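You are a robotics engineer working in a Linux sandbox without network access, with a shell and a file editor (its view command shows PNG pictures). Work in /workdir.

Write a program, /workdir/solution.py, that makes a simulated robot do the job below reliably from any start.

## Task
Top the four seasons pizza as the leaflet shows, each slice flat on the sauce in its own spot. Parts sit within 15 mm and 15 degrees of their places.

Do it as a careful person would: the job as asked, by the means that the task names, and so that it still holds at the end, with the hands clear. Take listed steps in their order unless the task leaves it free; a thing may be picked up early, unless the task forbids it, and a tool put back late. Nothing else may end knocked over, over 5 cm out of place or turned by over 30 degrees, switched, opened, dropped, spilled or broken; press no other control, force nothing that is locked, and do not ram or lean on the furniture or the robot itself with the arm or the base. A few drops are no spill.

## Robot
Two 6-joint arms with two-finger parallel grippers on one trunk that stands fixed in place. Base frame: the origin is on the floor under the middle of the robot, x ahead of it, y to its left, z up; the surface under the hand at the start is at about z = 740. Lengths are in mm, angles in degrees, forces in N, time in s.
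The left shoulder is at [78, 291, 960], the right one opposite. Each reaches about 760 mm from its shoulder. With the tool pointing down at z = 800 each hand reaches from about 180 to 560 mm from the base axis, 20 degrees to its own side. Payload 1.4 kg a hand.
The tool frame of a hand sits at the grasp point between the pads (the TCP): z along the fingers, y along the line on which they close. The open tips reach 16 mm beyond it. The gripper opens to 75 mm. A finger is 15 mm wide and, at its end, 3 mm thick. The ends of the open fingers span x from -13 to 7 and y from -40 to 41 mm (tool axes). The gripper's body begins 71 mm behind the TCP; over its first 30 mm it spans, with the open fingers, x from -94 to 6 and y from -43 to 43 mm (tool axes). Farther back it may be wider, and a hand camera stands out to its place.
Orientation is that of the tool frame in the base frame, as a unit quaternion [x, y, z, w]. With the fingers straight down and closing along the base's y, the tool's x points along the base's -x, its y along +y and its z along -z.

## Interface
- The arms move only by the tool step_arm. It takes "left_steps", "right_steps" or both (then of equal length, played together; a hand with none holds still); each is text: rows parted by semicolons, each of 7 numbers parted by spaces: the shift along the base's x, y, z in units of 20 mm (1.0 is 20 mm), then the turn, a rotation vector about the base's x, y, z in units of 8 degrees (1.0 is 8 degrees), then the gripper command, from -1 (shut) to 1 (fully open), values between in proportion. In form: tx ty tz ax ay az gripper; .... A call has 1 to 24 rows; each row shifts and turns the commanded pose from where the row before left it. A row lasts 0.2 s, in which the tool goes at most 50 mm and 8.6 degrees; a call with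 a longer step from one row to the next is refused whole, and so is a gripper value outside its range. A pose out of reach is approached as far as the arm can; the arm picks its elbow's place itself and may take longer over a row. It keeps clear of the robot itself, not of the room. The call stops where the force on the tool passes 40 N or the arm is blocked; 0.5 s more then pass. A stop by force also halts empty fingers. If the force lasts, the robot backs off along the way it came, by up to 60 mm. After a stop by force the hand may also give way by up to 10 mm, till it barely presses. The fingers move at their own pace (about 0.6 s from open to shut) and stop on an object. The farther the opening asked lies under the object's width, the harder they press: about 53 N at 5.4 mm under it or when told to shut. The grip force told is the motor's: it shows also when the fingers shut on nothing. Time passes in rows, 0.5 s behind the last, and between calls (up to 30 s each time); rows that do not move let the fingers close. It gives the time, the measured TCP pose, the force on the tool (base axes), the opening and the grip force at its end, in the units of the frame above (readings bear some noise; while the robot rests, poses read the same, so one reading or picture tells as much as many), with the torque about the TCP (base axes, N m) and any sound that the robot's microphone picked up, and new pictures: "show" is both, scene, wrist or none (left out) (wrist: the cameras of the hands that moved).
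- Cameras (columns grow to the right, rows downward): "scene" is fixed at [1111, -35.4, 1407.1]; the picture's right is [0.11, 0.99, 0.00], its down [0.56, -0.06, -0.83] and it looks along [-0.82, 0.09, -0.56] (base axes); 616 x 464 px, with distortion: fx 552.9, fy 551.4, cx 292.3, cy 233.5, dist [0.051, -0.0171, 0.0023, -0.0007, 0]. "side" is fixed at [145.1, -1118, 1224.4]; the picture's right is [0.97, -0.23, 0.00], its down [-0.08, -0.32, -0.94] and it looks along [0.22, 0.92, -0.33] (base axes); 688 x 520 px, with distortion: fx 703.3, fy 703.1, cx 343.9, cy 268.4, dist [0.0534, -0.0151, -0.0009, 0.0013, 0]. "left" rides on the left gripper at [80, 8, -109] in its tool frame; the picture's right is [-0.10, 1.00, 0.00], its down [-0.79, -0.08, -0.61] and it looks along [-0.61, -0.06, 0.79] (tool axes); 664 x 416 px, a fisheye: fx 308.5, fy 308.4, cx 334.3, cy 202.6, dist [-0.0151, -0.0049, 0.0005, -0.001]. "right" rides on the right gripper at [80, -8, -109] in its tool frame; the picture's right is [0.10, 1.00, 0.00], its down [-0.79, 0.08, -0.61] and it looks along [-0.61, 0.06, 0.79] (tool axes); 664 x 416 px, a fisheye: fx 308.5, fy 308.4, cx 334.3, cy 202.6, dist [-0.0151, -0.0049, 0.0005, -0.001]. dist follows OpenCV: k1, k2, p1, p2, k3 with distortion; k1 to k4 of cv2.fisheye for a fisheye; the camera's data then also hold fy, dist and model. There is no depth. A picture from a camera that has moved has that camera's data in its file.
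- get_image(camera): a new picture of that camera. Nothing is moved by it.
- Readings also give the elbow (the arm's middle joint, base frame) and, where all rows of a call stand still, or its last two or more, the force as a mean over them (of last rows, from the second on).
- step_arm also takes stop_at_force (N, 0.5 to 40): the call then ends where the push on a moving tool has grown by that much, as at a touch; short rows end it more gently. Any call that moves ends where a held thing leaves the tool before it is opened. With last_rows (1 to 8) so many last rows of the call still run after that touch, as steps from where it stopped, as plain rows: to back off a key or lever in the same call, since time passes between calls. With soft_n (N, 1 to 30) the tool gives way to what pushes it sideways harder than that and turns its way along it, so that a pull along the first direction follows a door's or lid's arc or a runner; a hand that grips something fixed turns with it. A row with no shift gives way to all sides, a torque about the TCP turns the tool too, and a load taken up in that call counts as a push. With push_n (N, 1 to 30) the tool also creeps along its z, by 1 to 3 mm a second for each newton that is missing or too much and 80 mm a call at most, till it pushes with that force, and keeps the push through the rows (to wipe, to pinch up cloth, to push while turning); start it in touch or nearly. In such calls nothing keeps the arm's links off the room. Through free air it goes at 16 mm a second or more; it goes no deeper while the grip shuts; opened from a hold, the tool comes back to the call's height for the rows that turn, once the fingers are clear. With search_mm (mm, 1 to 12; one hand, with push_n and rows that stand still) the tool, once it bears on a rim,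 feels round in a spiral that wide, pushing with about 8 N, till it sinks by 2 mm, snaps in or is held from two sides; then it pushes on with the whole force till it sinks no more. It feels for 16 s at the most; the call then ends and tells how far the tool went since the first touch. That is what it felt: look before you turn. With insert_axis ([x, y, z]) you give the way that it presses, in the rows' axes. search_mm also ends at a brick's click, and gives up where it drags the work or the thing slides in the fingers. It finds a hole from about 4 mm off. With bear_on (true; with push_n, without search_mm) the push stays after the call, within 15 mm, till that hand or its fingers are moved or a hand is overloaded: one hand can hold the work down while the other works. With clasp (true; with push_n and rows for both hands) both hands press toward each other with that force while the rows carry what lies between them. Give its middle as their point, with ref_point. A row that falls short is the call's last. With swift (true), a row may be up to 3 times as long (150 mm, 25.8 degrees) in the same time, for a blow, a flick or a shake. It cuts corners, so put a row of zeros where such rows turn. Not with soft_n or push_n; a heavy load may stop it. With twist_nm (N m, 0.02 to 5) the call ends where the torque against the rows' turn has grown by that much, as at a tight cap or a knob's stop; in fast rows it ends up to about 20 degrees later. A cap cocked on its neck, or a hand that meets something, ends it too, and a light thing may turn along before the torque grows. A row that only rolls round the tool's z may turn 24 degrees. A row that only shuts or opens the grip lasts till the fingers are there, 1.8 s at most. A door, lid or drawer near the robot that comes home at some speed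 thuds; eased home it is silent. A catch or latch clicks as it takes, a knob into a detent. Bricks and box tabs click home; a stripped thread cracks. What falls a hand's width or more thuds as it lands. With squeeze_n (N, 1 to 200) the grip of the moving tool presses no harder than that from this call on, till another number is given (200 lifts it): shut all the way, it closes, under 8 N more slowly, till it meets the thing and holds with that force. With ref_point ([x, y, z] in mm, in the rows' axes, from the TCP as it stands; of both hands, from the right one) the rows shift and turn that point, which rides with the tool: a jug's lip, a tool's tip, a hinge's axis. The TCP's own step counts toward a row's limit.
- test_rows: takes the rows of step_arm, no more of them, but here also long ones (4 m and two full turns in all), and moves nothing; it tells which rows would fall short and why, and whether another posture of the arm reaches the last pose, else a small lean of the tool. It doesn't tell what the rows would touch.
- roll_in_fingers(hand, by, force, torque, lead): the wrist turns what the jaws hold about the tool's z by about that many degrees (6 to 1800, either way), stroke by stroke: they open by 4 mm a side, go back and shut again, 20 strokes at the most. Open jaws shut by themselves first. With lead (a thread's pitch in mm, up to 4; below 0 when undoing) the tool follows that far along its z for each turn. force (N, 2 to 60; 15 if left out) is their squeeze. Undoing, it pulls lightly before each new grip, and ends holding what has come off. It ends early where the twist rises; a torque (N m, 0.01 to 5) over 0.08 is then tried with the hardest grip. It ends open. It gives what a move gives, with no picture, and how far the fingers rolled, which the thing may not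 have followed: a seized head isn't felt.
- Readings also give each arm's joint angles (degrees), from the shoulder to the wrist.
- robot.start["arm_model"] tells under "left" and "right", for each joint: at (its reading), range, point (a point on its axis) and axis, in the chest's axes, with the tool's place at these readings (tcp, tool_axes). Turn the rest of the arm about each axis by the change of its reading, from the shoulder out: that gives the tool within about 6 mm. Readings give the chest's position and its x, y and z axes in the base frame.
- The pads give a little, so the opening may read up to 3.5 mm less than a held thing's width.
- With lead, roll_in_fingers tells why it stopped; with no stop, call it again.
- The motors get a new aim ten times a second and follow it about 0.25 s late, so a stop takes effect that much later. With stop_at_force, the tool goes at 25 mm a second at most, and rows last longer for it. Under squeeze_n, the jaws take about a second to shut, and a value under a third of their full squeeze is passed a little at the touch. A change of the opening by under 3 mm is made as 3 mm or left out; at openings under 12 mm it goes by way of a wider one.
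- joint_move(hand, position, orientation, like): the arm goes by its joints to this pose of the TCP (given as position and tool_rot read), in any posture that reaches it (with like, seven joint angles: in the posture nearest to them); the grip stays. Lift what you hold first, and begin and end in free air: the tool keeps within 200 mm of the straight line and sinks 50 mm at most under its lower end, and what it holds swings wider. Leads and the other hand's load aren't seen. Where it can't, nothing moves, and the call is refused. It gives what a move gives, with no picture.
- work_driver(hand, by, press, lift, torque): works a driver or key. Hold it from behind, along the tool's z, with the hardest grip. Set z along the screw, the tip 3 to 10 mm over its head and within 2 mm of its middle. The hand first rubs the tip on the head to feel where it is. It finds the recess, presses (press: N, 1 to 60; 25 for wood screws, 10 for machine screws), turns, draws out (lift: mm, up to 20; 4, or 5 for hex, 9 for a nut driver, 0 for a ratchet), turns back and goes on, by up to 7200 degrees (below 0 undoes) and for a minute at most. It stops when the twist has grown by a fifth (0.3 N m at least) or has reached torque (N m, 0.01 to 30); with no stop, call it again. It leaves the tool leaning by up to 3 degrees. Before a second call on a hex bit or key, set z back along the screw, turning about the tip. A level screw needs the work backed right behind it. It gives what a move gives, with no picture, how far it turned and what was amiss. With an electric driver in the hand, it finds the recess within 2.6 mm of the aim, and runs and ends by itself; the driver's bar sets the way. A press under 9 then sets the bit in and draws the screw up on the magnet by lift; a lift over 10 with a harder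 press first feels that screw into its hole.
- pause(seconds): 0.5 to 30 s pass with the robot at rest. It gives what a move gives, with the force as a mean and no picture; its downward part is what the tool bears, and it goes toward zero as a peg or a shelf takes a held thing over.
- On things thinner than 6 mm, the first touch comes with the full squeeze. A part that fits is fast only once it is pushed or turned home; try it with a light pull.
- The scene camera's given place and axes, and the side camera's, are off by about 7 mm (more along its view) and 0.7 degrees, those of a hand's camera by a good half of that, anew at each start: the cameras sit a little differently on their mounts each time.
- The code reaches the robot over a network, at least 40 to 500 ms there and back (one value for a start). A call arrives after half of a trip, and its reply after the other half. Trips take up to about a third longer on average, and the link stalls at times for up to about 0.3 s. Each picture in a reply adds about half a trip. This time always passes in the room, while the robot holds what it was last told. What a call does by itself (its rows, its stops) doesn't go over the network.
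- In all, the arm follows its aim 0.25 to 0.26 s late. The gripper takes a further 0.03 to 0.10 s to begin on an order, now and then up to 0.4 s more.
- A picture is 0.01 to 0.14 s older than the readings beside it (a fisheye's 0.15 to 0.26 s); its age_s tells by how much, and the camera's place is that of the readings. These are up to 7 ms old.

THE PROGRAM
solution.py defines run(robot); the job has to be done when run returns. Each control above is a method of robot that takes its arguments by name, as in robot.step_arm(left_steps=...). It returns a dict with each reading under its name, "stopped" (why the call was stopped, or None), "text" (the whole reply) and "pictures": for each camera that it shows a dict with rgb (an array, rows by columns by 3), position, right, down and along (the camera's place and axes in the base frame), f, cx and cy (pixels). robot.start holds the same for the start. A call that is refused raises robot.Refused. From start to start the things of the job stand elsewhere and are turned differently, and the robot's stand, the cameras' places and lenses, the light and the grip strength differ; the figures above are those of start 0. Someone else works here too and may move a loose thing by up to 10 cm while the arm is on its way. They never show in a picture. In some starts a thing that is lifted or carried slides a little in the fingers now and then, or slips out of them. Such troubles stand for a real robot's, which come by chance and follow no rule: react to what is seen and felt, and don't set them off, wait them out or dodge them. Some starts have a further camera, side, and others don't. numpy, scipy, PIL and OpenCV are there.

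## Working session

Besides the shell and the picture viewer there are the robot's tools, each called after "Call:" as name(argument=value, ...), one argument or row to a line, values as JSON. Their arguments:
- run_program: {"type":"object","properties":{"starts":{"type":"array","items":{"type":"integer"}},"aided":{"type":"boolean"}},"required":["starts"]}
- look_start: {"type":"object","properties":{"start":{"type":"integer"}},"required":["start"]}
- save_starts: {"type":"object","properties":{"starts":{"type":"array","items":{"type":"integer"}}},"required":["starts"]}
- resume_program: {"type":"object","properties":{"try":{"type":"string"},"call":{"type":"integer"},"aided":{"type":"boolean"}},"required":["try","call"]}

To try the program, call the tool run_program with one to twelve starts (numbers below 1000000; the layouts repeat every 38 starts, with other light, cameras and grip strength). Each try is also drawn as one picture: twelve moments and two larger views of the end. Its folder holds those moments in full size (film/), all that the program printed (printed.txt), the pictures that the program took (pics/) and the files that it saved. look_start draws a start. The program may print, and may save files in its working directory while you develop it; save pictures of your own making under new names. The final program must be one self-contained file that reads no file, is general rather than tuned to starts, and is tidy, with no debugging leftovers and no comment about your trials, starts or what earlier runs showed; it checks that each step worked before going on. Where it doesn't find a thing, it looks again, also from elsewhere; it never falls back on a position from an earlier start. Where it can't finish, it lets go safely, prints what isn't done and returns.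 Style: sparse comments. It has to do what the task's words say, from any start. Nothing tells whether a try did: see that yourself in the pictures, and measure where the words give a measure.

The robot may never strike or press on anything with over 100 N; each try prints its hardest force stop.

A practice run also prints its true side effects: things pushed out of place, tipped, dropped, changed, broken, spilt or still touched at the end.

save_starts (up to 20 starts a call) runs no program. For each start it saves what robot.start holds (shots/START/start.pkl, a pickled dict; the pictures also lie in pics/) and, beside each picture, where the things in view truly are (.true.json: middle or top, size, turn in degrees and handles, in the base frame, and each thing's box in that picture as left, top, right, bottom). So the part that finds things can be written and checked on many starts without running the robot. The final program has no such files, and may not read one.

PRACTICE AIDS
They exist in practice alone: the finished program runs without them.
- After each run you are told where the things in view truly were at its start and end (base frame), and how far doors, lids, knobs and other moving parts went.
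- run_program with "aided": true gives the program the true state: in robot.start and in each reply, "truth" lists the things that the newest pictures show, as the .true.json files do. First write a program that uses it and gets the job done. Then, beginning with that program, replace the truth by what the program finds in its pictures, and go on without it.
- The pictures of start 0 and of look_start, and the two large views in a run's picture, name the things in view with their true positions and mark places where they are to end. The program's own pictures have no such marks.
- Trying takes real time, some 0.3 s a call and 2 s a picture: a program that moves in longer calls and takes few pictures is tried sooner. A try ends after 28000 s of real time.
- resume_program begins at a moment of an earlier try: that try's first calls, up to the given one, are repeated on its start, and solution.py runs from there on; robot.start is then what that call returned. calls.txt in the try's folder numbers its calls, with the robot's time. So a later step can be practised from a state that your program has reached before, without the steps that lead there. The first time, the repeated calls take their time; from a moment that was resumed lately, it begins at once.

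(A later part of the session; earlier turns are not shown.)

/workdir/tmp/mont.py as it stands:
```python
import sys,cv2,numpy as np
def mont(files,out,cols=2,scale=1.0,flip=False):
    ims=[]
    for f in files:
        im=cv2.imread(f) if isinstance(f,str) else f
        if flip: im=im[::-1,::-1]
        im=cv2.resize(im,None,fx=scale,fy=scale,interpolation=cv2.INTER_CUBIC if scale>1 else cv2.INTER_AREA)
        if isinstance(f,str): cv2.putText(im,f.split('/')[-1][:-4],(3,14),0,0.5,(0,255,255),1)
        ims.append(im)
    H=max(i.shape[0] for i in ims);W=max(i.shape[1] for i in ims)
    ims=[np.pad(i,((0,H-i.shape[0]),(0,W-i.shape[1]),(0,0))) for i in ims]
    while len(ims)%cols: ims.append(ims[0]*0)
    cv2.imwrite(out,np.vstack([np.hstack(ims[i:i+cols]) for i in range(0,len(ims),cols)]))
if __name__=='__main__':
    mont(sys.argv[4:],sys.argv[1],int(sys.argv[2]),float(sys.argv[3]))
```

```bash
cd /workdir; ls -la runs/023_start11 | head -20; cat > tmp/tv.sh <<'EOF'
#!/bin/sh
# tv.sh RUN from to [width]
grep -v " move \| shift \|set_fing\|landing\|plan_tr\| seat (" runs/$1/trace.txt | awk -v a=$2 -v b=$3 '{n=($1=="STOP"||$1=="REACH")?$2:$1} n>=a && n<=b' | sed 's/study () -> None //; s/ +0$//; s/ -> None//' | cut -c1-${4:-170}
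EOF
chmod +x tmp/tv.sh; tmp/tv.sh 023_start11 0 110; tmp/tv.sh 023_start11 330 600 400| sed 's/\(moz\|tom\|mus\|cou\)([^)]*) //g' | cut -c1-170
```

```text
total 96588
drwxr-xr-x  4 agent agent     4096 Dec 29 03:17 .
drwxr-xr-x 37 agent agent     4096 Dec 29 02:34 ..
-rw-r--r--  1 agent agent    11757 Jan  1  1970 calls.txt
drwxr-xr-x  2 agent agent     4096 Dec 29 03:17 film
-rw-r--r--  1 agent agent  1522496 Jan  1  1970 film.png
-rw-r--r--  1 agent agent 20798316 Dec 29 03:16 log0.pkl
-rw-r--r--  1 agent agent 23000104 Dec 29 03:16 log1.pkl
-rw-r--r--  1 agent agent 18866746 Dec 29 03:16 log2.pkl
-rw-r--r--  1 agent agent 34517528 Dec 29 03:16 log3.pkl
drwxr-xr-x  2 agent agent    12288 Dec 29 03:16 pics
-rw-r--r--  1 agent agent      123 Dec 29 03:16 printed.txt
-rw-r--r--  1 agent agent    80989 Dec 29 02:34 solution.py
-rw-r--r--  1 agent agent     5236 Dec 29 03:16 times.pkl
-rw-r--r--  1 agent agent    54332 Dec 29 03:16 trace.txt
5 6s L bas(15,17,0,4) tom(-24,-6,2) tom(-16,-6,2) mus(-9,14,-0,4) mus(-10,7,0,4) mus(-10,1,0,4)
1 6s search ((L R) f) -> True (toma[341, 451, 753] toma[349, 366, 753] mush[601, 315, 755] mush[520, 308, 755] mush[440, 302, 755])(spot[0, 0]) +4
5 6s forget_base () 
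8 13s L bas(-7,-1,0,4)
1 13s find_base () -> True  +7
12 24s R bas(-5,1,0,2) moz(3,4,0) cou(6,2,-0) oli(3,1,-0) oli(3,0,0) boa(-6,0,0)
8 24s find_board ()  +4
15 32s R bas(-4,1,0,1)
17 41s shut () -> 16.0  +1
12 52s stroke (R [[465.1,-24.0,762.6,440.0,31.0],[454.4,29.6,762.6,425.8,31.0],[456.7,84.3,762.6,411.7,31.0],[471.8,137.3,762.6,397.5,31.0]]) -> [542.4,46.1]  +12
24 52s forget_base () 
27 55s R moz(1,3,0) oli(1,2,-0) boa(-3,2,-0) bas(-4,1,1,1)
24 55s find_base ([542.4,46.1]) -> True  +3
12 55s seat_base ()  +15
27 55s search ((R L) f) -> True (toma[355, 460, 753] toma[357, 374, 753] mush[607, 309, 755] mush[525, 307, 755] mush[445, 305, 755] mozz[662, -218, 757] cour[638, -297, 
31 64s R moz(-0,3,1) cou(2,1,-0) boa
35 74s pinch (45.5) -> True w44.3 F1.7 +2
27 76s pick (mozz[662, -218, 757] spot[0, 0]) -> R  +11
41 80s R mus(-5,6,0,0) mus(-6,4,0,-0) boa(-3,2,-0) bas(-4,2,1,0) Hmoz(-1,3,1)
46 88s R mus(-2,6,-0,1) mus(-4,5,0,0) mus(-5,4,0,-0) boa(-3,2,-0) bas(-4,2,1,0) moz(-2,3,1)
38 88s place (R spot[0, 0])  +8
46 88s search ((L R) f) -> True (toma[356, 461, 753] toma[358, 375, 753] mush[608, 307, 755] mush[526, 306, 755] mush[445, 305, 755] cour[637, -298, 755] oliv[591, -214, 
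50 98s L tom(-7,4,1) tom(-6,3,1) mus(-6,3,0,-0) bas(-4,2,1,0) moz(-3,3,1)
54 108s pinch (39.5) -> True w38.2 F1.6 +2
46 110s pick (toma[358, 375, 753] spot[34, 34]) -> L  +11
60 115s L mus(-4,5,-0,1) oli(-0,2,0) boa(-3,3,-0) bas(-4,3,1,0) moz(-3,3,1) Htom(-0,2,-2)
71 134s L tom(-8,4,1) mus(-6,3,0,-0) bas(-4,3,1,0) tom(-7,3,2)
57 134s place (L spot[34, 34])  +14
71 134s search ((L R) f) -> True (toma[357, 461, 752] mush[606, 305, 755] mush[525, 305, 755] mush[444, 304, 755] cour[637, -297, 755] oliv[591, -214, 755] oliv[541, -211
74 140s L tom(-8,4,1) bas(-4,3,1,0) tom(-6,3,2)
78 150s pinch (39.5) -> True w38.4 F2.2 +2
71 151s pick (toma[363, 374, 753] spot[34, 34]) -> L  +10
84 157s L mus(-4,5,-0,1) boa(-3,3,-0) bas(-4,3,0,0) moz(-3,3,1) Htom(-1,3,-0)
104 186s L tom(-8,4,1) mus(-5,4,0,1) mus(-5,4,0,-0) mus(-6,3,0,-0) bas(-4,3,0,0) tom(-7,4,2)
81 186s place (L spot[34, 34])  +23
104 186s search ((L R) f) -> True (toma[357, 461, 752] mush[605, 305, 755] mush[525, 305, 755] mush[444, 304, 755] cour[637, -297, 755] oliv[591, -213, 755] oliv[541, -21
107 191s L tom(-8,4,1) bas(-4,3,0,0) tom(-7,4,2)
104 202s pick (toma[364, 374, 753] spot[34, 34]) -> L  +10
338 570s R bas(-3,4,1,0) boa(-3,5,-0) Hcou(-1,5,1)
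343 576s R bas(-3,4,1,0) boa(-3,5,-0) cou(-2,4,0)
335 576s place (R spot[-37, -75])  +8
343 576s search ((R L) f) -> True (oliv[591, -211, 755] oliv[541, -208, 755] cour[476, -285, 755] oliv[491, -205, 755] oliv[441, -202, 755])(spot[-75, -37])
346 581s R oli(-0,5,-0) oli(-0,4,0) bas(-3,4,1,0) oli(-0,4,0) oli(-0,4,0) cou(-2,4,1)
348 587s pinch (36.0) -> True w35.0 F1.5 +2
343 589s pick (cour[476, -285, 755] spot[-75, -37]) -> R  +8
354 593s R bas(-3,4,1,0) boa(-3,5,-0) Hcou(-0,6,-1)
363 605s R bas(-3,4,1,0) boa(-3,5,-0) cou(-2,4,0)
351 605s place (R spot[-75, -37])  +12
363 605s search ((R L) f) -> True (oliv[591, -211, 755] oliv[541, -209, 755] oliv[491, -205, 755] oliv[441, -202, 755])(spot[-35, 35])
366 610s R oli(-0,4,0) oli(-0,4,0) oli(-0,4,0) cou(-2,3,1)
369 615s R oli(-0,5,-0) oli(-0,4,0) bas(-3,4,1,0) boa oli(-0,4,0) oli(-0,4,1) cou(-2,3,1)
371 633s pinch (19.9) -> True w16.3 F1.9 +11
363 635s pick (oliv[491, -205, 755] spot[-35, 35]) -> R  +20
386 640s R bas(-3,4,1,0) boa(-3,4,-0) oli-miss
393 648s R bas(-3,4,1,0) boa(-3,4,-0) oli(-3,3,1)
383 648s place (R spot[-35, 35])  +10
393 648s search ((R L) f) -> True (oliv[590, -211, 755] oliv[541, -208, 755] oliv[441, -202, 755])(spot[-31, 78])
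396 654s R oli(-1,5,-0) oli(-0,4,0) bas(-3,4,1,0) oli(-0,4,1) cou(-2,3,1)
399 666s pinch (19.9) -> True w17.9 F2.2 +6
393 668s pick (oliv[441, -202, 755] spot[-31, 78]) -> R  +13
409 674s R bas(-4,4,1,0) oli-miss
416 684s R bas(-4,4,1,0) mus(-2,4,1,1)
406 684s place (R spot[-31, 78])  +10
416 684s search ((R L) f) -> True (oliv[590, -211, 755] oliv[541, -208, 755])(spot[-31, 78])
419 690s R oli(-1,5,-0) oli(-1,4,0) boa cou(-3,3,1)
421 701s pinch (19.9) -> True w18.4 F1.6 +6
416 702s pick (oliv[541, -208, 755] spot[-31, 78]) -> R  +12
431 708s R Holi(-2,-0,16)
439 718s R bas(-4,4,1,0) oli(-3,3,1)
428 718s place (R spot[-31, 78])  +11
439 718s search ((R L) f) -> True (oliv[590, -211, 755])(spot[-31, 78])
442 724s R oli(-1,5,-0) boa mus(-3,4,1,1)
445 732s pinch (19.9) -> True w18.6 F1.4 +2
439 734s pick (oliv[590, -211, 755] spot[-31, 78]) -> R  +9
451 739s R bas(-4,4,1,0) oli-miss
459 750s R bas(-4,4,1,0) mus(-3,4,1,1)
448 750s place (R spot[-31, 78])  +11
462 755s R bas(-4,4,1,0) cou(-3,3,1)
465 759s R cou(-3,3,1)
468 764s R 
472 770s L cou(-3,3,1)
475 774s L bas(-4,4,1,0) boa mus(-3,4,1,1)
478 779s L 
482 784s R 
485 789s R 
488 793s R bas(-4,4,1,0) boa oli(-3,3,1)
491 798s R cou(-3,3,1)
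495 804s L 
498 809s L 
501 813s L bas(-4,4,1,0) boa(-4,4,-1) oli(-3,3,1)
504 818s L 
508 825s R 
511 829s R 
514 833s R 
517 837s R cou(-3,2,1)
520 841s R cou(-3,2,1)
523 845s R boa cou(-3,3,1)
526 849s R cou(-3,3,1)
529 853s R bas(-4,4,1,0) boa cou(-3,2,1)
532 857s R bas(-4,4,1,0) boa cou(-3,2,1)
535 862s R bas(-4,4,1,0) cou(-3,2,1)
538 866s R boa(-4,4,-1) oli(-3,3,1)
541 870s R bas(-4,4,1,0) boa(-4,4,-1) oli(-3,3,1)
545 877s L 
548 881s L 
551 885s L 
554 890s L cou(-3,2,2)
557 894s L cou(-3,3,1)
560 898s L bas(-4,4,1,0) boa cou(-3,3,1)
563 902s L moz(-4,3,1)
566 906s L bas(-4,4,1,0) oli(-4,3,1)
569 910s L bas(-4,4,1,0) boa(-4,4,-1) cou(-3,3,2)
572 915s L bas(-4,4,1,-0) cou(-4,3,2)
575 919s L bas(-4,4,1,-0) boa(-4,4,-1) oli(-4,3,1)
578 923s L bas(-4,4,1,0) boa(-4,4,-1) oli(-4,3,1)
459 923s search ((R L) f) -> False ()(spot[-31, 78]) +119
```

```bash
cd /workdir; tmp/tv.sh 023_start37 0 400 | head -130
```

```text
5 6s L 
8 10s L 
11 14s L bas(-5,-2,0,-0) tom(2,-2,2) tom(3,-2,-1) tom(4,-4,-2) mus(1,-6,0,-1) mus(1,-3,0,-2) mus(1,-5,0,-1) boa
1 14s search ((L R) f) -> True (toma[228, 330, 753] toma[304, 369, 754] toma[378, 356, 753] mush[461, 295, 755] mush[301, 298, 755] mush[381, 296, 755])(spot[0, 0]) +10
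11 14s forget_base () 
14 20s L boa(-2,-4,-0) bas(-3,-3,0,0)
1 20s find_base () -> True  +13
18 29s R boa(-1,-3,-0) bas(-2,-2,0,0) moz(-2,-2,0) oli(-3,-1,-0)
14 29s find_board ()  +4
21 35s R boa(-1,-3,-0) bas(-2,-2,0,0)
   REACH 22 [('right hand out of reach, approached as far as the arm can', "row 1 (row 1: the arm would meet the robot's body; short by 5.0 mm and 0.0 degrees)")]
18 41s stroke (R [[243.7,-95.6,762.9,490.0,14.0],[226.0,-40.2,762.9,473.3,14.0],[225.1,18.2,762.9,456.7,14.0],[241.6,74.5,762.9,440.0,14.0]]) -> [332.4,-21.6]  +7
25 41s forget_base () 
28 46s R boa(-1,-3,-0) moz(-1,-1,0) oli(-1,-1,-0) bas(-1,-1,0,0)
25 46s find_base ([332.4,-21.6]) -> True  +3
   REACH 28 [('right hand out of reach, approached as far as the arm can', "row 8 (row 8: the arm would meet the robot's body; short by 9.0 mm and 3.0 degrees)")]
31 50s R boa(-1,-3,-0) bas(-1,-1,0,0)
35 59s shut () -> 16.7  +1
28 69s stroke (R [[217.6,-21.1,762.5,450.0,14.0],[222.5,35.3,762.5,433.3,14.0],[243.3,87.9,762.5,416.7,14.0],[278.2,132.5,762.5,400.0,14.0]]) -> [352.0,44.2]  +14
42 69s forget_base () 
46 77s L mus(1,-2,0,0) boa(-3,-4,-0) bas(-1,-2,0,0)
42 77s find_base ([352.0,44.2]) -> True  +4
49 83s L tom(1,-2,1) boa(-3,-5,-0) bas(-0,-2,0,0)
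51 89s shut () -> 15.4  +1
46 98s stroke (L [[258.4,118.6,762.5,410.0,14.0],[289.9,151.2,762.5,396.7,14.0],[328.1,175.6,762.5,383.3,14.0],[370.9,190.5,762.5,370.0,14.0]]) -> [390.9,77.4]  +11
57 98s forget_base () 
60 102s L mus(-1,-2,-0,0) boa(-4,-4,-0) bas(-2,-2,1,1)
57 102s find_base ([390.9,77.4]) -> True  +3
63 108s L mus(-1,-3,0,0) mus(-1,-2,0,-2) mus(-1,-3,0,-1) bas(-2,-2,0,1)
65 114s shut () -> 16.9  +1
60 126s stroke (L [[469.0,-0.7,763.1,410.0,14.0],[429.5,-37.2,763.1,394.2,14.0],[381.7,-61.6,763.1,378.3,14.0],[329.0,-72.0,763.1,362.5,14.0]]) -> [324.4,42.4]  +12
72 126s forget_base () 
75 130s L mus(-1,-3,-0,1) boa(-3,-3,-0) bas(-1,-2,0,0)
72 130s find_base ([324.4,42.4]) -> True  +3
   REACH 76 [('right hand out of reach, approached as far as the arm can', "row 13 (row 13: the arm would meet the robot's body; short by 20.0 mm and 3.0 degrees)")]
79 138s R boa(-3,-3,-0) bas(-1,-2,0,0)
   REACH 79 [('right hand out of reach, approached as far as the arm can', "row 2 (row 2: the arm would meet the robot's body; short by 9.0 mm and 1.0 degrees)")]
75 141s stroke (R [[204.8,56.8,762.8,440.0,14.0],[222.7,93.0,762.8,428.3,14.0],[247.5,124.7,762.8,416.7,14.0],[278.5,150.7,762.8,405.0,14.0]]) -> [318.1,37.1]  +6
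81 141s forget_base () 
84 144s R boa(-3,-3,-0) bas(-1,-2,0,0)
81 144s find_base ([318.1,37.1]) -> True  +3
   REACH 84 [('right hand out of reach, approached as far as the arm can', "row 8 (row 8: the arm would meet the robot's body; short by 6.0 mm and 3.0 degrees)")]
87 149s R boa(-3,-3,-0) bas(-1,-2,0,0)
   REACH 87 [('right hand out of reach, approached as far as the arm can', "row 3 (row 3: the arm would meet the robot's body; short by 10.0 mm and 2.0 degrees)")]
84 153s stroke (R [[210.4,-2.2,762.9,470.0,14.0],[213.0,39.3,762.9,458.3,14.0],[224.1,79.5,762.9,446.7,14.0],[243.3,116.6,762.9,435.0,14.0]]) -> [318.3,37.2]  +6
90 153s forget_base () 
93 157s R boa(-3,-3,-0) bas(-1,-2,0,-0)
90 157s find_base ([318.3,37.2]) -> True  +3
97 165s L mus(-0,-2,0,0) mus(-1,-2,0,-1) boa(-3,-3,-0) bas(-1,-2,0,0)
102 175s shut () -> 14.6  +1
93 184s stroke (L [[357.6,145.0,762.5,340.0,14.0],[383.4,147.6,762.5,333.3,14.0],[409.4,147.3,762.5,326.7,14.0],[435.2,144.0,762.5,320.0,14.0]]) -> [361.2,56.2]  +15
108 184s forget_base () 
111 187s L mus(-0,-2,-0,0) boa(-2,-2,-0) bas(-2,-2,1,-0)
108 187s find_base ([361.2,56.2]) -> True  +3
114 192s L tom(0,-2,1) tom(0,-2,0) tom(1,-2,-0) mus(-0,-2,-0,-2) boa(-2,-3,-0) bas(-2,-2,0,-0)
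116 198s shut () -> 15.4  +1
111 206s stroke (L [[297.6,157.5,762.9,390.0,14.0],[312.4,166.0,762.9,385.0,14.0],[327.8,173.1,762.9,380.0,14.0],[343.9,178.9,762.9,375.0,14.0]]) -> [373.5,67.6]  +11
122 206s forget_base () 
125 210s L mus(-1,-2,-0,0) boa(-3,-2,-0) bas(-1,-2,0,-0)
122 210s find_base ([373.5,67.6]) -> True  +3
128 215s L boa(-2,-2,-0) bas(-1,-2,0,0)
130 222s shut () -> 15.6  +1
125 229s stroke (L [[284.8,-7.1,763.0,310.0,14.0],[279.4,-7.9,763.0,309.2,14.0],[274.0,-8.6,763.0,308.3,14.0],[268.6,-9.2,763.0,307.5,14.0]]) -> [359.5,60.7]  +12
137 229s forget_base () 
140 232s L mus(-1,-2,-0,0) boa(-2,-2,-0) bas(-1,-2,0,-0)
137 232s find_base ([359.5,60.7]) -> True  +3
18 232s seat_base ()  +122
140 232s search ((R L) f) -> True (toma[226, 330, 752] toma[301, 369, 755] toma[375, 358, 755] mush[459, 299, 755] mush[300, 299, 755] mush[379, 299, 755] mozz[500, -209,
144 240s R boa moz(-3,-2,1) oli(-3,-2,0) cou(-2,-2,-1)
146 246s pinch (45.5) -> True w44.5 F2.2 +2
140 248s pick (mozz[500, -209, 757] spot[0, 0]) -> R  +9
152 252s R tom(0,-2,1) mus(-0,-3,0,-2) bas(-2,-2,0,-0) Hmoz(-0,-1,-1)
160 262s R tom(1,-2,1) tom(0,-2,0) mus(-0,-2,0,-2) bas(-2,-2,0,-1) moz(-1,-2,1)
149 262s place (R spot[0, 0])  +11
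160 262s search ((L R) f) -> True (toma[227, 330, 752] toma[301, 369, 755] toma[375, 358, 755] mush[459, 298, 755] mush[300, 299, 755] mush[379, 298, 755] oliv[430, -218,
164 270s L tom(0,-2,0) tom(0,-3,0) mus(-1,-3,0,-1) boa
166 277s pinch (39.5) -> True w38.2 F2.1 +3
160 278s pick (toma[375, 358, 755] spot[34, 34]) -> L  +10
173 283s L mus(-1,-3,0,0) mus(-1,-3,0,-1) bas(-2,-2,0,-0) moz(-1,-2,1) Htom(0,-2,-0)
180 291s L mus(-1,-3,0,1) mus(-1,-3,0,-1) bas(-2,-2,0,-0) moz(-1,-2,1) tom(-1,-3,0)
170 291s place (L spot[34, 34])  +10
180 291s search ((L R) f) -> True (toma[226, 330, 752] toma[301, 369, 755] mush[459, 298, 755] mush[299, 298, 755] mush[379, 298, 755] oliv[430, -218, 755] cour[491, -291
183 296s L tom(-0,-2,0) mus(-1,-2,0,-2) mus(-1,-3,0,-1) boa bas(-2,-2,0,-1)
185 302s pinch (39.5) -> True w38.4 F1.0 +2
180 304s pick (toma[301, 369, 755] spot[37, 75]) -> L  +8
191 309s L boa(-3,-2,-0) bas(-2,-2,0,-1) Htom(-1,-3,-0)
196 315s L boa(-2,-2,-1) bas(-2,-2,0,-1) moz(-1,-2,1) tom(-2,-3,1) tom(-2,-3,0)
188 315s place (L spot[37, 75])  +8
196 315s search ((L R) f) -> True (toma[226, 330, 752] mush[459, 299, 755] mush[299, 299, 755] mush[379, 298, 755] oliv[430, -218, 755] cour[491, -291, 754])(spot[75, 37]
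200 326s L tom(-0,-2,1) mus(-1,-3,0,0) mus(-1,-2,0,-1) mus(-1,-2,0,-1)
205 334s L tom(-0,-2,1) mus(-1,-3,0,0) mus(-1,-2,0,-1) mus(-1,-2,0,-1)
196 334s pick (toma[226, 330, 752] spot[75, 37])  +9
205 334s search ((L R) f) -> True (toma[226, 330, 752] mush[459, 298, 755] mush[299, 299, 755] mush[379, 299, 755] oliv[430, -217, 755] cour[491, -291, 754])(spot[75, 37]
208 339s L tom(-0,-2,1) mus(-1,-3,0,0) mus(-1,-2,0,-1) mus(-1,-2,0,-1)
213 346s L tom(-0,-2,1) mus(-1,-3,0,0) mus(-1,-2,0,-1) mus(-1,-2,0,-1)
205 346s pick (toma[226, 330, 752] spot[75, 37])  +8
213 346s search ((L R) f) -> True (toma[226, 330, 752] mush[459, 298, 755] mush[299, 299, 755] mush[379, 299, 755] oliv[430, -217, 755] cour[491, -291, 754])(spot[75, 37]
216 352s L tom(-0,-2,1) mus(-1,-3,0,-0) mus(-1,-2,0,-1) mus(-1,-2,0,-1)
221 359s L tom(-0,-2,1) mus(-1,-3,0,-0) mus(-1,-2,0,-1) mus(-1,-2,0,-1)
213 359s pick (toma[226, 330, 752] spot[75, 37])  +8
221 359s search ((L R) f) -> True (toma[226, 330, 752] mush[459, 298, 755] mush[299, 299, 755] mush[379, 299, 755] oliv[430, -217, 755] cour[491, -291, 754])(spot[75, 37]
224 365s L tom(-0,-2,1) mus(-1,-3,0,-0) mus(-1,-2,0,-1) mus(-1,-2,0,-1)
229 373s L tom(-0,-2,1) mus(-1,-3,0,-0) mus(-1,-2,0,-1) mus(-1,-2,0,-1)
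221 373s pick (toma[226, 330, 752] spot[75, 37])  +8
229 373s search ((L R) f) -> True (toma[226, 330, 752] mush[459, 298, 755] mush[299, 299, 755] mush[379, 299, 755] oliv[430, -217, 755] cour[491, -291, 754])(spot[75, 37]
232 378s L tom(-0,-2,1) mus(-1,-3,0,-0) mus(-1,-2,0,-1) mus(-1,-2,0,-1)
237 386s L tom(-1,-2,1) mus(-1,-3,0,-0) mus(-1,-2,0,-1) mus(-1,-2,0,-1)
229 386s pick (toma[226, 330, 752] spot[75, 37])  +8
237 386s search ((L R) f) -> True (toma[225, 330, 752] mush[459, 298, 755] mush[299, 299, 755] mush[379, 299, 755] oliv[430, -217, 755] cour[491, -291, 754])(spot[75, 37]
240 392s L tom(-1,-2,1) mus(-1,-3,0,-1) mus(-1,-2,0,-1) mus(-1,-2,0,-1)
245 400s L tom(-1,-2,1) mus(-1,-3,0,-1) mus(-1,-2,0,-1) mus(-1,-2,0,-1)
237 400s pick (toma[225, 330, 752] spot[75, 37])  +8
245 400s search ((L R) f) -> True (toma[225, 330, 752] mush[459, 298, 755] mush[299, 299, 755] mush[379, 299, 755] oliv[430, -217, 755] cour[491, -291, 754])(spot[75, 37]
248 406s L tom(-1,-2,1) mus(-1,-3,0,-1) mus(-1,-2,0,-1) mus(-1,-2,0,-1)
253 414s L tom(-1,-2,1) mus(-1,-3,0,-1) mus(-1,-2,0,-1) mus(-1,-2,0,-1)
245 414s pick (toma[225, 330, 752] spot[75, 37])  +8
253 414s search ((L R) f) -> True (toma[225, 330, 752] mush[459, 298, 755] mush[299, 299, 755] mush[379, 299, 755] oliv[430, -217, 755] cour[491, -291, 754])(spot[75, 37]
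256 419s L tom(-1,-2,1) mus(-1,-3,0,-1) mus(-1,-2,0,-1) mus(-1,-2,0,-1)
261 427s L tom(-1,-2,1) mus(-2,-3,0,-1) mus(-2,-2,0,-1) mus(-2,-2,0,-1)
253 427s pick (toma[225, 330, 752] spot[75, 37])  +8
261 427s search ((L R) f) -> True (toma[225, 330, 752] mush[459, 298, 755] mush[299, 299, 755] mush[379, 299, 755] oliv[430, -217, 755] cour[491, -291, 754])(spot[75, 37]
264 433s L tom(-1,-2,1) mus(-2,-3,0,-1) mus(-1,-2,0,-1) mus(-2,-2,0,-1)
269 441s L tom(-1,-2,1) mus(-2,-3,0,-1) mus(-1,-2,0,-0) mus(-2,-2,0,-1)
261 441s pick (toma[225, 330, 752] spot[75, 37])  +8
269 441s search ((L R) f) -> True (toma[225, 330, 752] mush[459, 298, 755] mush[300, 299, 755] mush[379, 299, 755] oliv[430, -217, 755] cour[491, -290, 754])(spot[75, 37]
272 447s L tom(-1,-2,1) mus(-2,-3,0,-1) mus(-1,-2,0,-0) mus(-2,-2,0,-1)
277 454s L tom(-1,-2,1) mus(-2,-3,0,-1) mus(-1,-2,0,-0) mus(-2,-2,0,-1)
269 454s pick (toma[225, 330, 752] spot[75, 37])  +8
277 454s search ((L R) f) -> True (toma[225, 330, 752] mush[459, 298, 755] mush[300, 299, 755] mush[379, 299, 755] oliv[430, -217, 755] cour[491, -290, 754])(spot[75, 37]
280 460s L tom(-1,-2,1) mus(-2,-3,0,-1) mus(-1,-2,0,-0) mus(-2,-2,0,-1)
```

```bash
cd /workdir; sed -n '/^188 315s place/,/^205 346s pick/p' runs/023_start37/trace.txt | grep -v search | cut -c1-200; sed -n '/^46 110s pick/,/^71 134s study/p' runs/023_start11/trace.txt | grep -v search | cut -c1-200;  tmp/tv.sh 023_start11 104 335 | grep -v " [LR] \|search"; cat tmp/pv.py; python3 tmp/rp.py 023_start11 385 392 408 415 430 438 | tail -1
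```

```text
188 315s place (L spot[37, 75]) -> None  +8
196 315s plan_transfer (toma[226, 330, 752] spot[75, 37] (L R)) -> (L 14 g90)  +0
196 325s move ([226.0,329.9,792.0,90.9,14.0] [226.0,329.9,777.0,90.9,14.0]) -> True [-1.6,1.1,-1.6] +2
200 326s study () -> None L tom(-0,-2,1) mus(-1,-3,0,0) mus(-1,-2,0,-1) mus(-1,-2,0,-1) +0
200 326s plan_transfer (toma[226, 330, 752] spot[75, 37] (L)) -> (L 14 g90)  +0
200 329s move ([225.9,329.9,755.8,91.0,14.0]) -> True [-0.1,0.5,0.6] +1
200 329s shift ([225.9,329.9,755.8,91.0,14.0] 2) -> 0.8  +1
201 331s move ([225.9,329.9,743.3,91.0,14.0]) -> True [1.7,0.8,-8.8] +1
201 331s shift ([225.9,329.9,743.3,91.0,14.0]) -> 9.0  +1
202 332s move ([225.9,329.9,792.0,91.0,14.0]) -> True [-0.2,0.3,-0.3] +1
205 334s study () -> None L tom(-0,-2,1) mus(-1,-3,0,0) mus(-1,-2,0,-1) mus(-1,-2,0,-1) +0
196 334s pick (toma[226, 330, 752] spot[75, 37]) -> None  +9
205 334s plan_transfer (toma[226, 330, 752] spot[75, 37] (L R)) -> (L 14 g90)  +0
205 337s move ([225.8,329.9,792.0,91.1,14.0] [225.8,329.9,777.0,91.1,14.0]) -> True [0.6,0.1,-0.1] +1
208 339s study () -> None L tom(-0,-2,1) mus(-1,-3,0,0) mus(-1,-2,0,-1) mus(-1,-2,0,-1) +0
208 339s plan_transfer (toma[226, 330, 752] spot[75, 37] (L)) -> (L 14 g90)  +0
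208 342s move ([225.7,330.0,755.8,91.1,14.0]) -> True [0.6,0.5,-0.4] +1
208 342s shift ([225.7,330.0,755.8,91.1,14.0] 2) -> 0.9  +1
209 343s move ([225.7,330.0,743.3,91.1,14.0]) -> True [1.0,-0.0,-9.2] +1
209 343s shift ([225.7,330.0,743.3,91.1,14.0]) -> 9.3  +1
210 345s move ([225.7,330.0,792.0,91.1,14.0]) -> True [0.8,-0.4,0.1] +1
213 346s study () -> None L tom(-0,-2,1) mus(-1,-3,0,0) mus(-1,-2,0,-1) mus(-1,-2,0,-1) +0
205 346s pick (toma[226, 330, 752] spot[75, 37]) -> None  +8
46 110s pick (toma[358, 375, 753] spot[34, 34]) -> L  +11
57 110s landing (L spot[34, 34]) -> [574.6,76.2,764.7,3.3,20.0]  +0
57 114s move ([574.6,76.2,792.0,3.3,20.0] [574.6,76.2,780.7,3.3,20.0]) -> True [7.5,-7.0,12.9] F1.7 +1
60 115s study () -> None L mus(-4,5,-0,1) oli(-0,2,0) boa(-3,3,-0) bas(-4,3,1,0) moz(-3,3,1) Htom(-0,2,-2) +0
60 115s landing (L spot[34, 34]) -> [572.1,76.3,766.0,3.3,20.0]  +0
60 119s move ([572.1,76.3,782.0,3.3,20.0]) -> True [-7.6,3.1,-15.6] F1.2 +1
60 119s shift ([572.1,76.3,782.0,3.3,20.0] 1.2) -> 17.7  +1
61 119s landing (L spot[34, 34]) -> [572.1,76.3,766.0,3.3,20.0]  +0
61 120s move ([572.1,76.3,782.0,3.3,20.0]) -> True [-4.1,2.2,-10.4] F0.9 +1
61 120s shift ([572.1,76.3,782.0,3.3,20.0] 1.2) -> 11.3  +1
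62 120s landing (L spot[34, 34]) -> [572.1,76.3,766.0,3.3,20.0]  +0
62 121s move ([572.1,76.3,782.0,3.3,20.0]) -> True [-4.3,1.1,-9.8] F1.0 +1
62 121s shift ([572.1,76.3,782.0,3.3,20.0] 1.2) -> 10.8  +1
63 121s landing (L spot[34, 34]) -> [572.1,76.3,766.0,3.3,20.0]  +0
63 122s move ([572.1,76.3,782.0,3.3,20.0]) -> True [-3.3,1.1,-8.9] F1.6 +1
63 122s shift ([572.1,76.3,782.0,3.3,20.0] 1.2) -> 9.6  +1
64 127s move ([572.1,76.3,792.0,3.3,20.0] [358.9,375.4,792.0,13.3,20.0] [358.9,375.4,759.2,13.3,20.0]) -> True [-3.9,3.3,-9.5] F1.7 +1
65 128s move ([358.9,375.4,744.2,13.3,20.0]) -> True [-3.2,1.3,-9.2] F0.9 +1
65 128s shift ([358.9,375.4,744.2,13.3,20.0]) -> 9.8  +1
66 130s set_fingers (44.7) -> None w45.0 F0.1 +1
67 132s move ([358.9,375.4,792.0,13.3,20.0]) -> True [-4.3,1.4,-10.1] +1
68 133s move ([358.9,375.4,835.0,13.3,20.0]) -> True [-4.1,1.8,-9.3] +1
71 134s study () -> None L tom(-8,4,1) mus(-6,3,0,-0) bas(-4,3,1,0) tom(-7,3,2) +0
111 200s pinch (39.5) -> True w38.4 F1.3 +2
114 221s place (L spot[34, 34])  +13
132 237s pinch (39.5) -> True w38.6 F1.8 +2
149 260s forget_base () 
135 260s place (L spot[37, 75])  +14
   STOP 149 stopped in row 10 (left hand): the arm was blocked; the commanded pose is now the measured one
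152 265s forget_base () 
149 271s find_base () -> True  +6
155 282s find_board ()  +4
159 282s seat_base () 
166 311s pick (toma[705, 404, 752] spot[75, 37])  +9
175 326s pick (toma[705, 405, 752] spot[75, 37])  +9
184 341s pick (toma[706, 405, 752] spot[75, 37])  +8
192 359s pick (toma[708, 408, 752] spot[75, 37])  +11
210 376s pinch (39.5) -> True w38.2 F1.4 +2
213 391s place (L spot[75, 37])  +9
228 404s pinch (34.4) -> True w33.6 F1.6 +2
231 424s place (L spot[32, -34])  +13
252 440s pinch (34.4) -> True w33.8 F1.5 +2
255 456s place (L spot[35, -75])  +9
270 472s pinch (34.4) -> True w34.0 F1.6 +4
275 491s place (L spot[73, -37])  +12
294 507s pinch (36.0) -> True w35.1 F1.4 +2
297 521s place (R spot[-34, -34])  +8
313 536s pinch (36.0) -> True w38.2 F1.1 +1
308 542s pick (cour[476, -285, 755] spot[-37, -75])  +12
328 563s pinch (36.0) -> True w34.6 F2.3 +6
335 576s place (R spot[-37, -75])  +8
import sys,pickle,numpy as np,cv2
L=__import__('logs').loadlog(sys.argv[1])
out=[]
for i in map(int,sys.argv[2:]):
    p=next(iter(L[i][2]['pictures'].values()))['rgb']
    c=cv2.resize(p[70:300,200:470],None,fx=2,fy=2,interpolation=cv2.INTER_CUBIC)
    cv2.putText(c,str(i),(5,20),0,.7,(255,255,0),2); out.append(c)
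while len(out)%3: out.append(out[0]*0)
cv2.imwrite('tmp/a.png',np.vstack([np.hstack(out[i:i+3]) for i in range(0,len(out),3)])[...,::-1])
578 923s study () -> None L boa(-5,6,-1) bas(-5,5,0,0) moz(-5,5,1) tom(-5,4,1) tom(-5,5,1) tom(-5,5,1) mus(-4,5,1,1) mus(-4,5,1,1) mus(-5,5,1,1) cou(-5,4,1) cou(-5,5,1) cou(-4,3,1) oli(-4,4,0) +0 79.42447328567505
```

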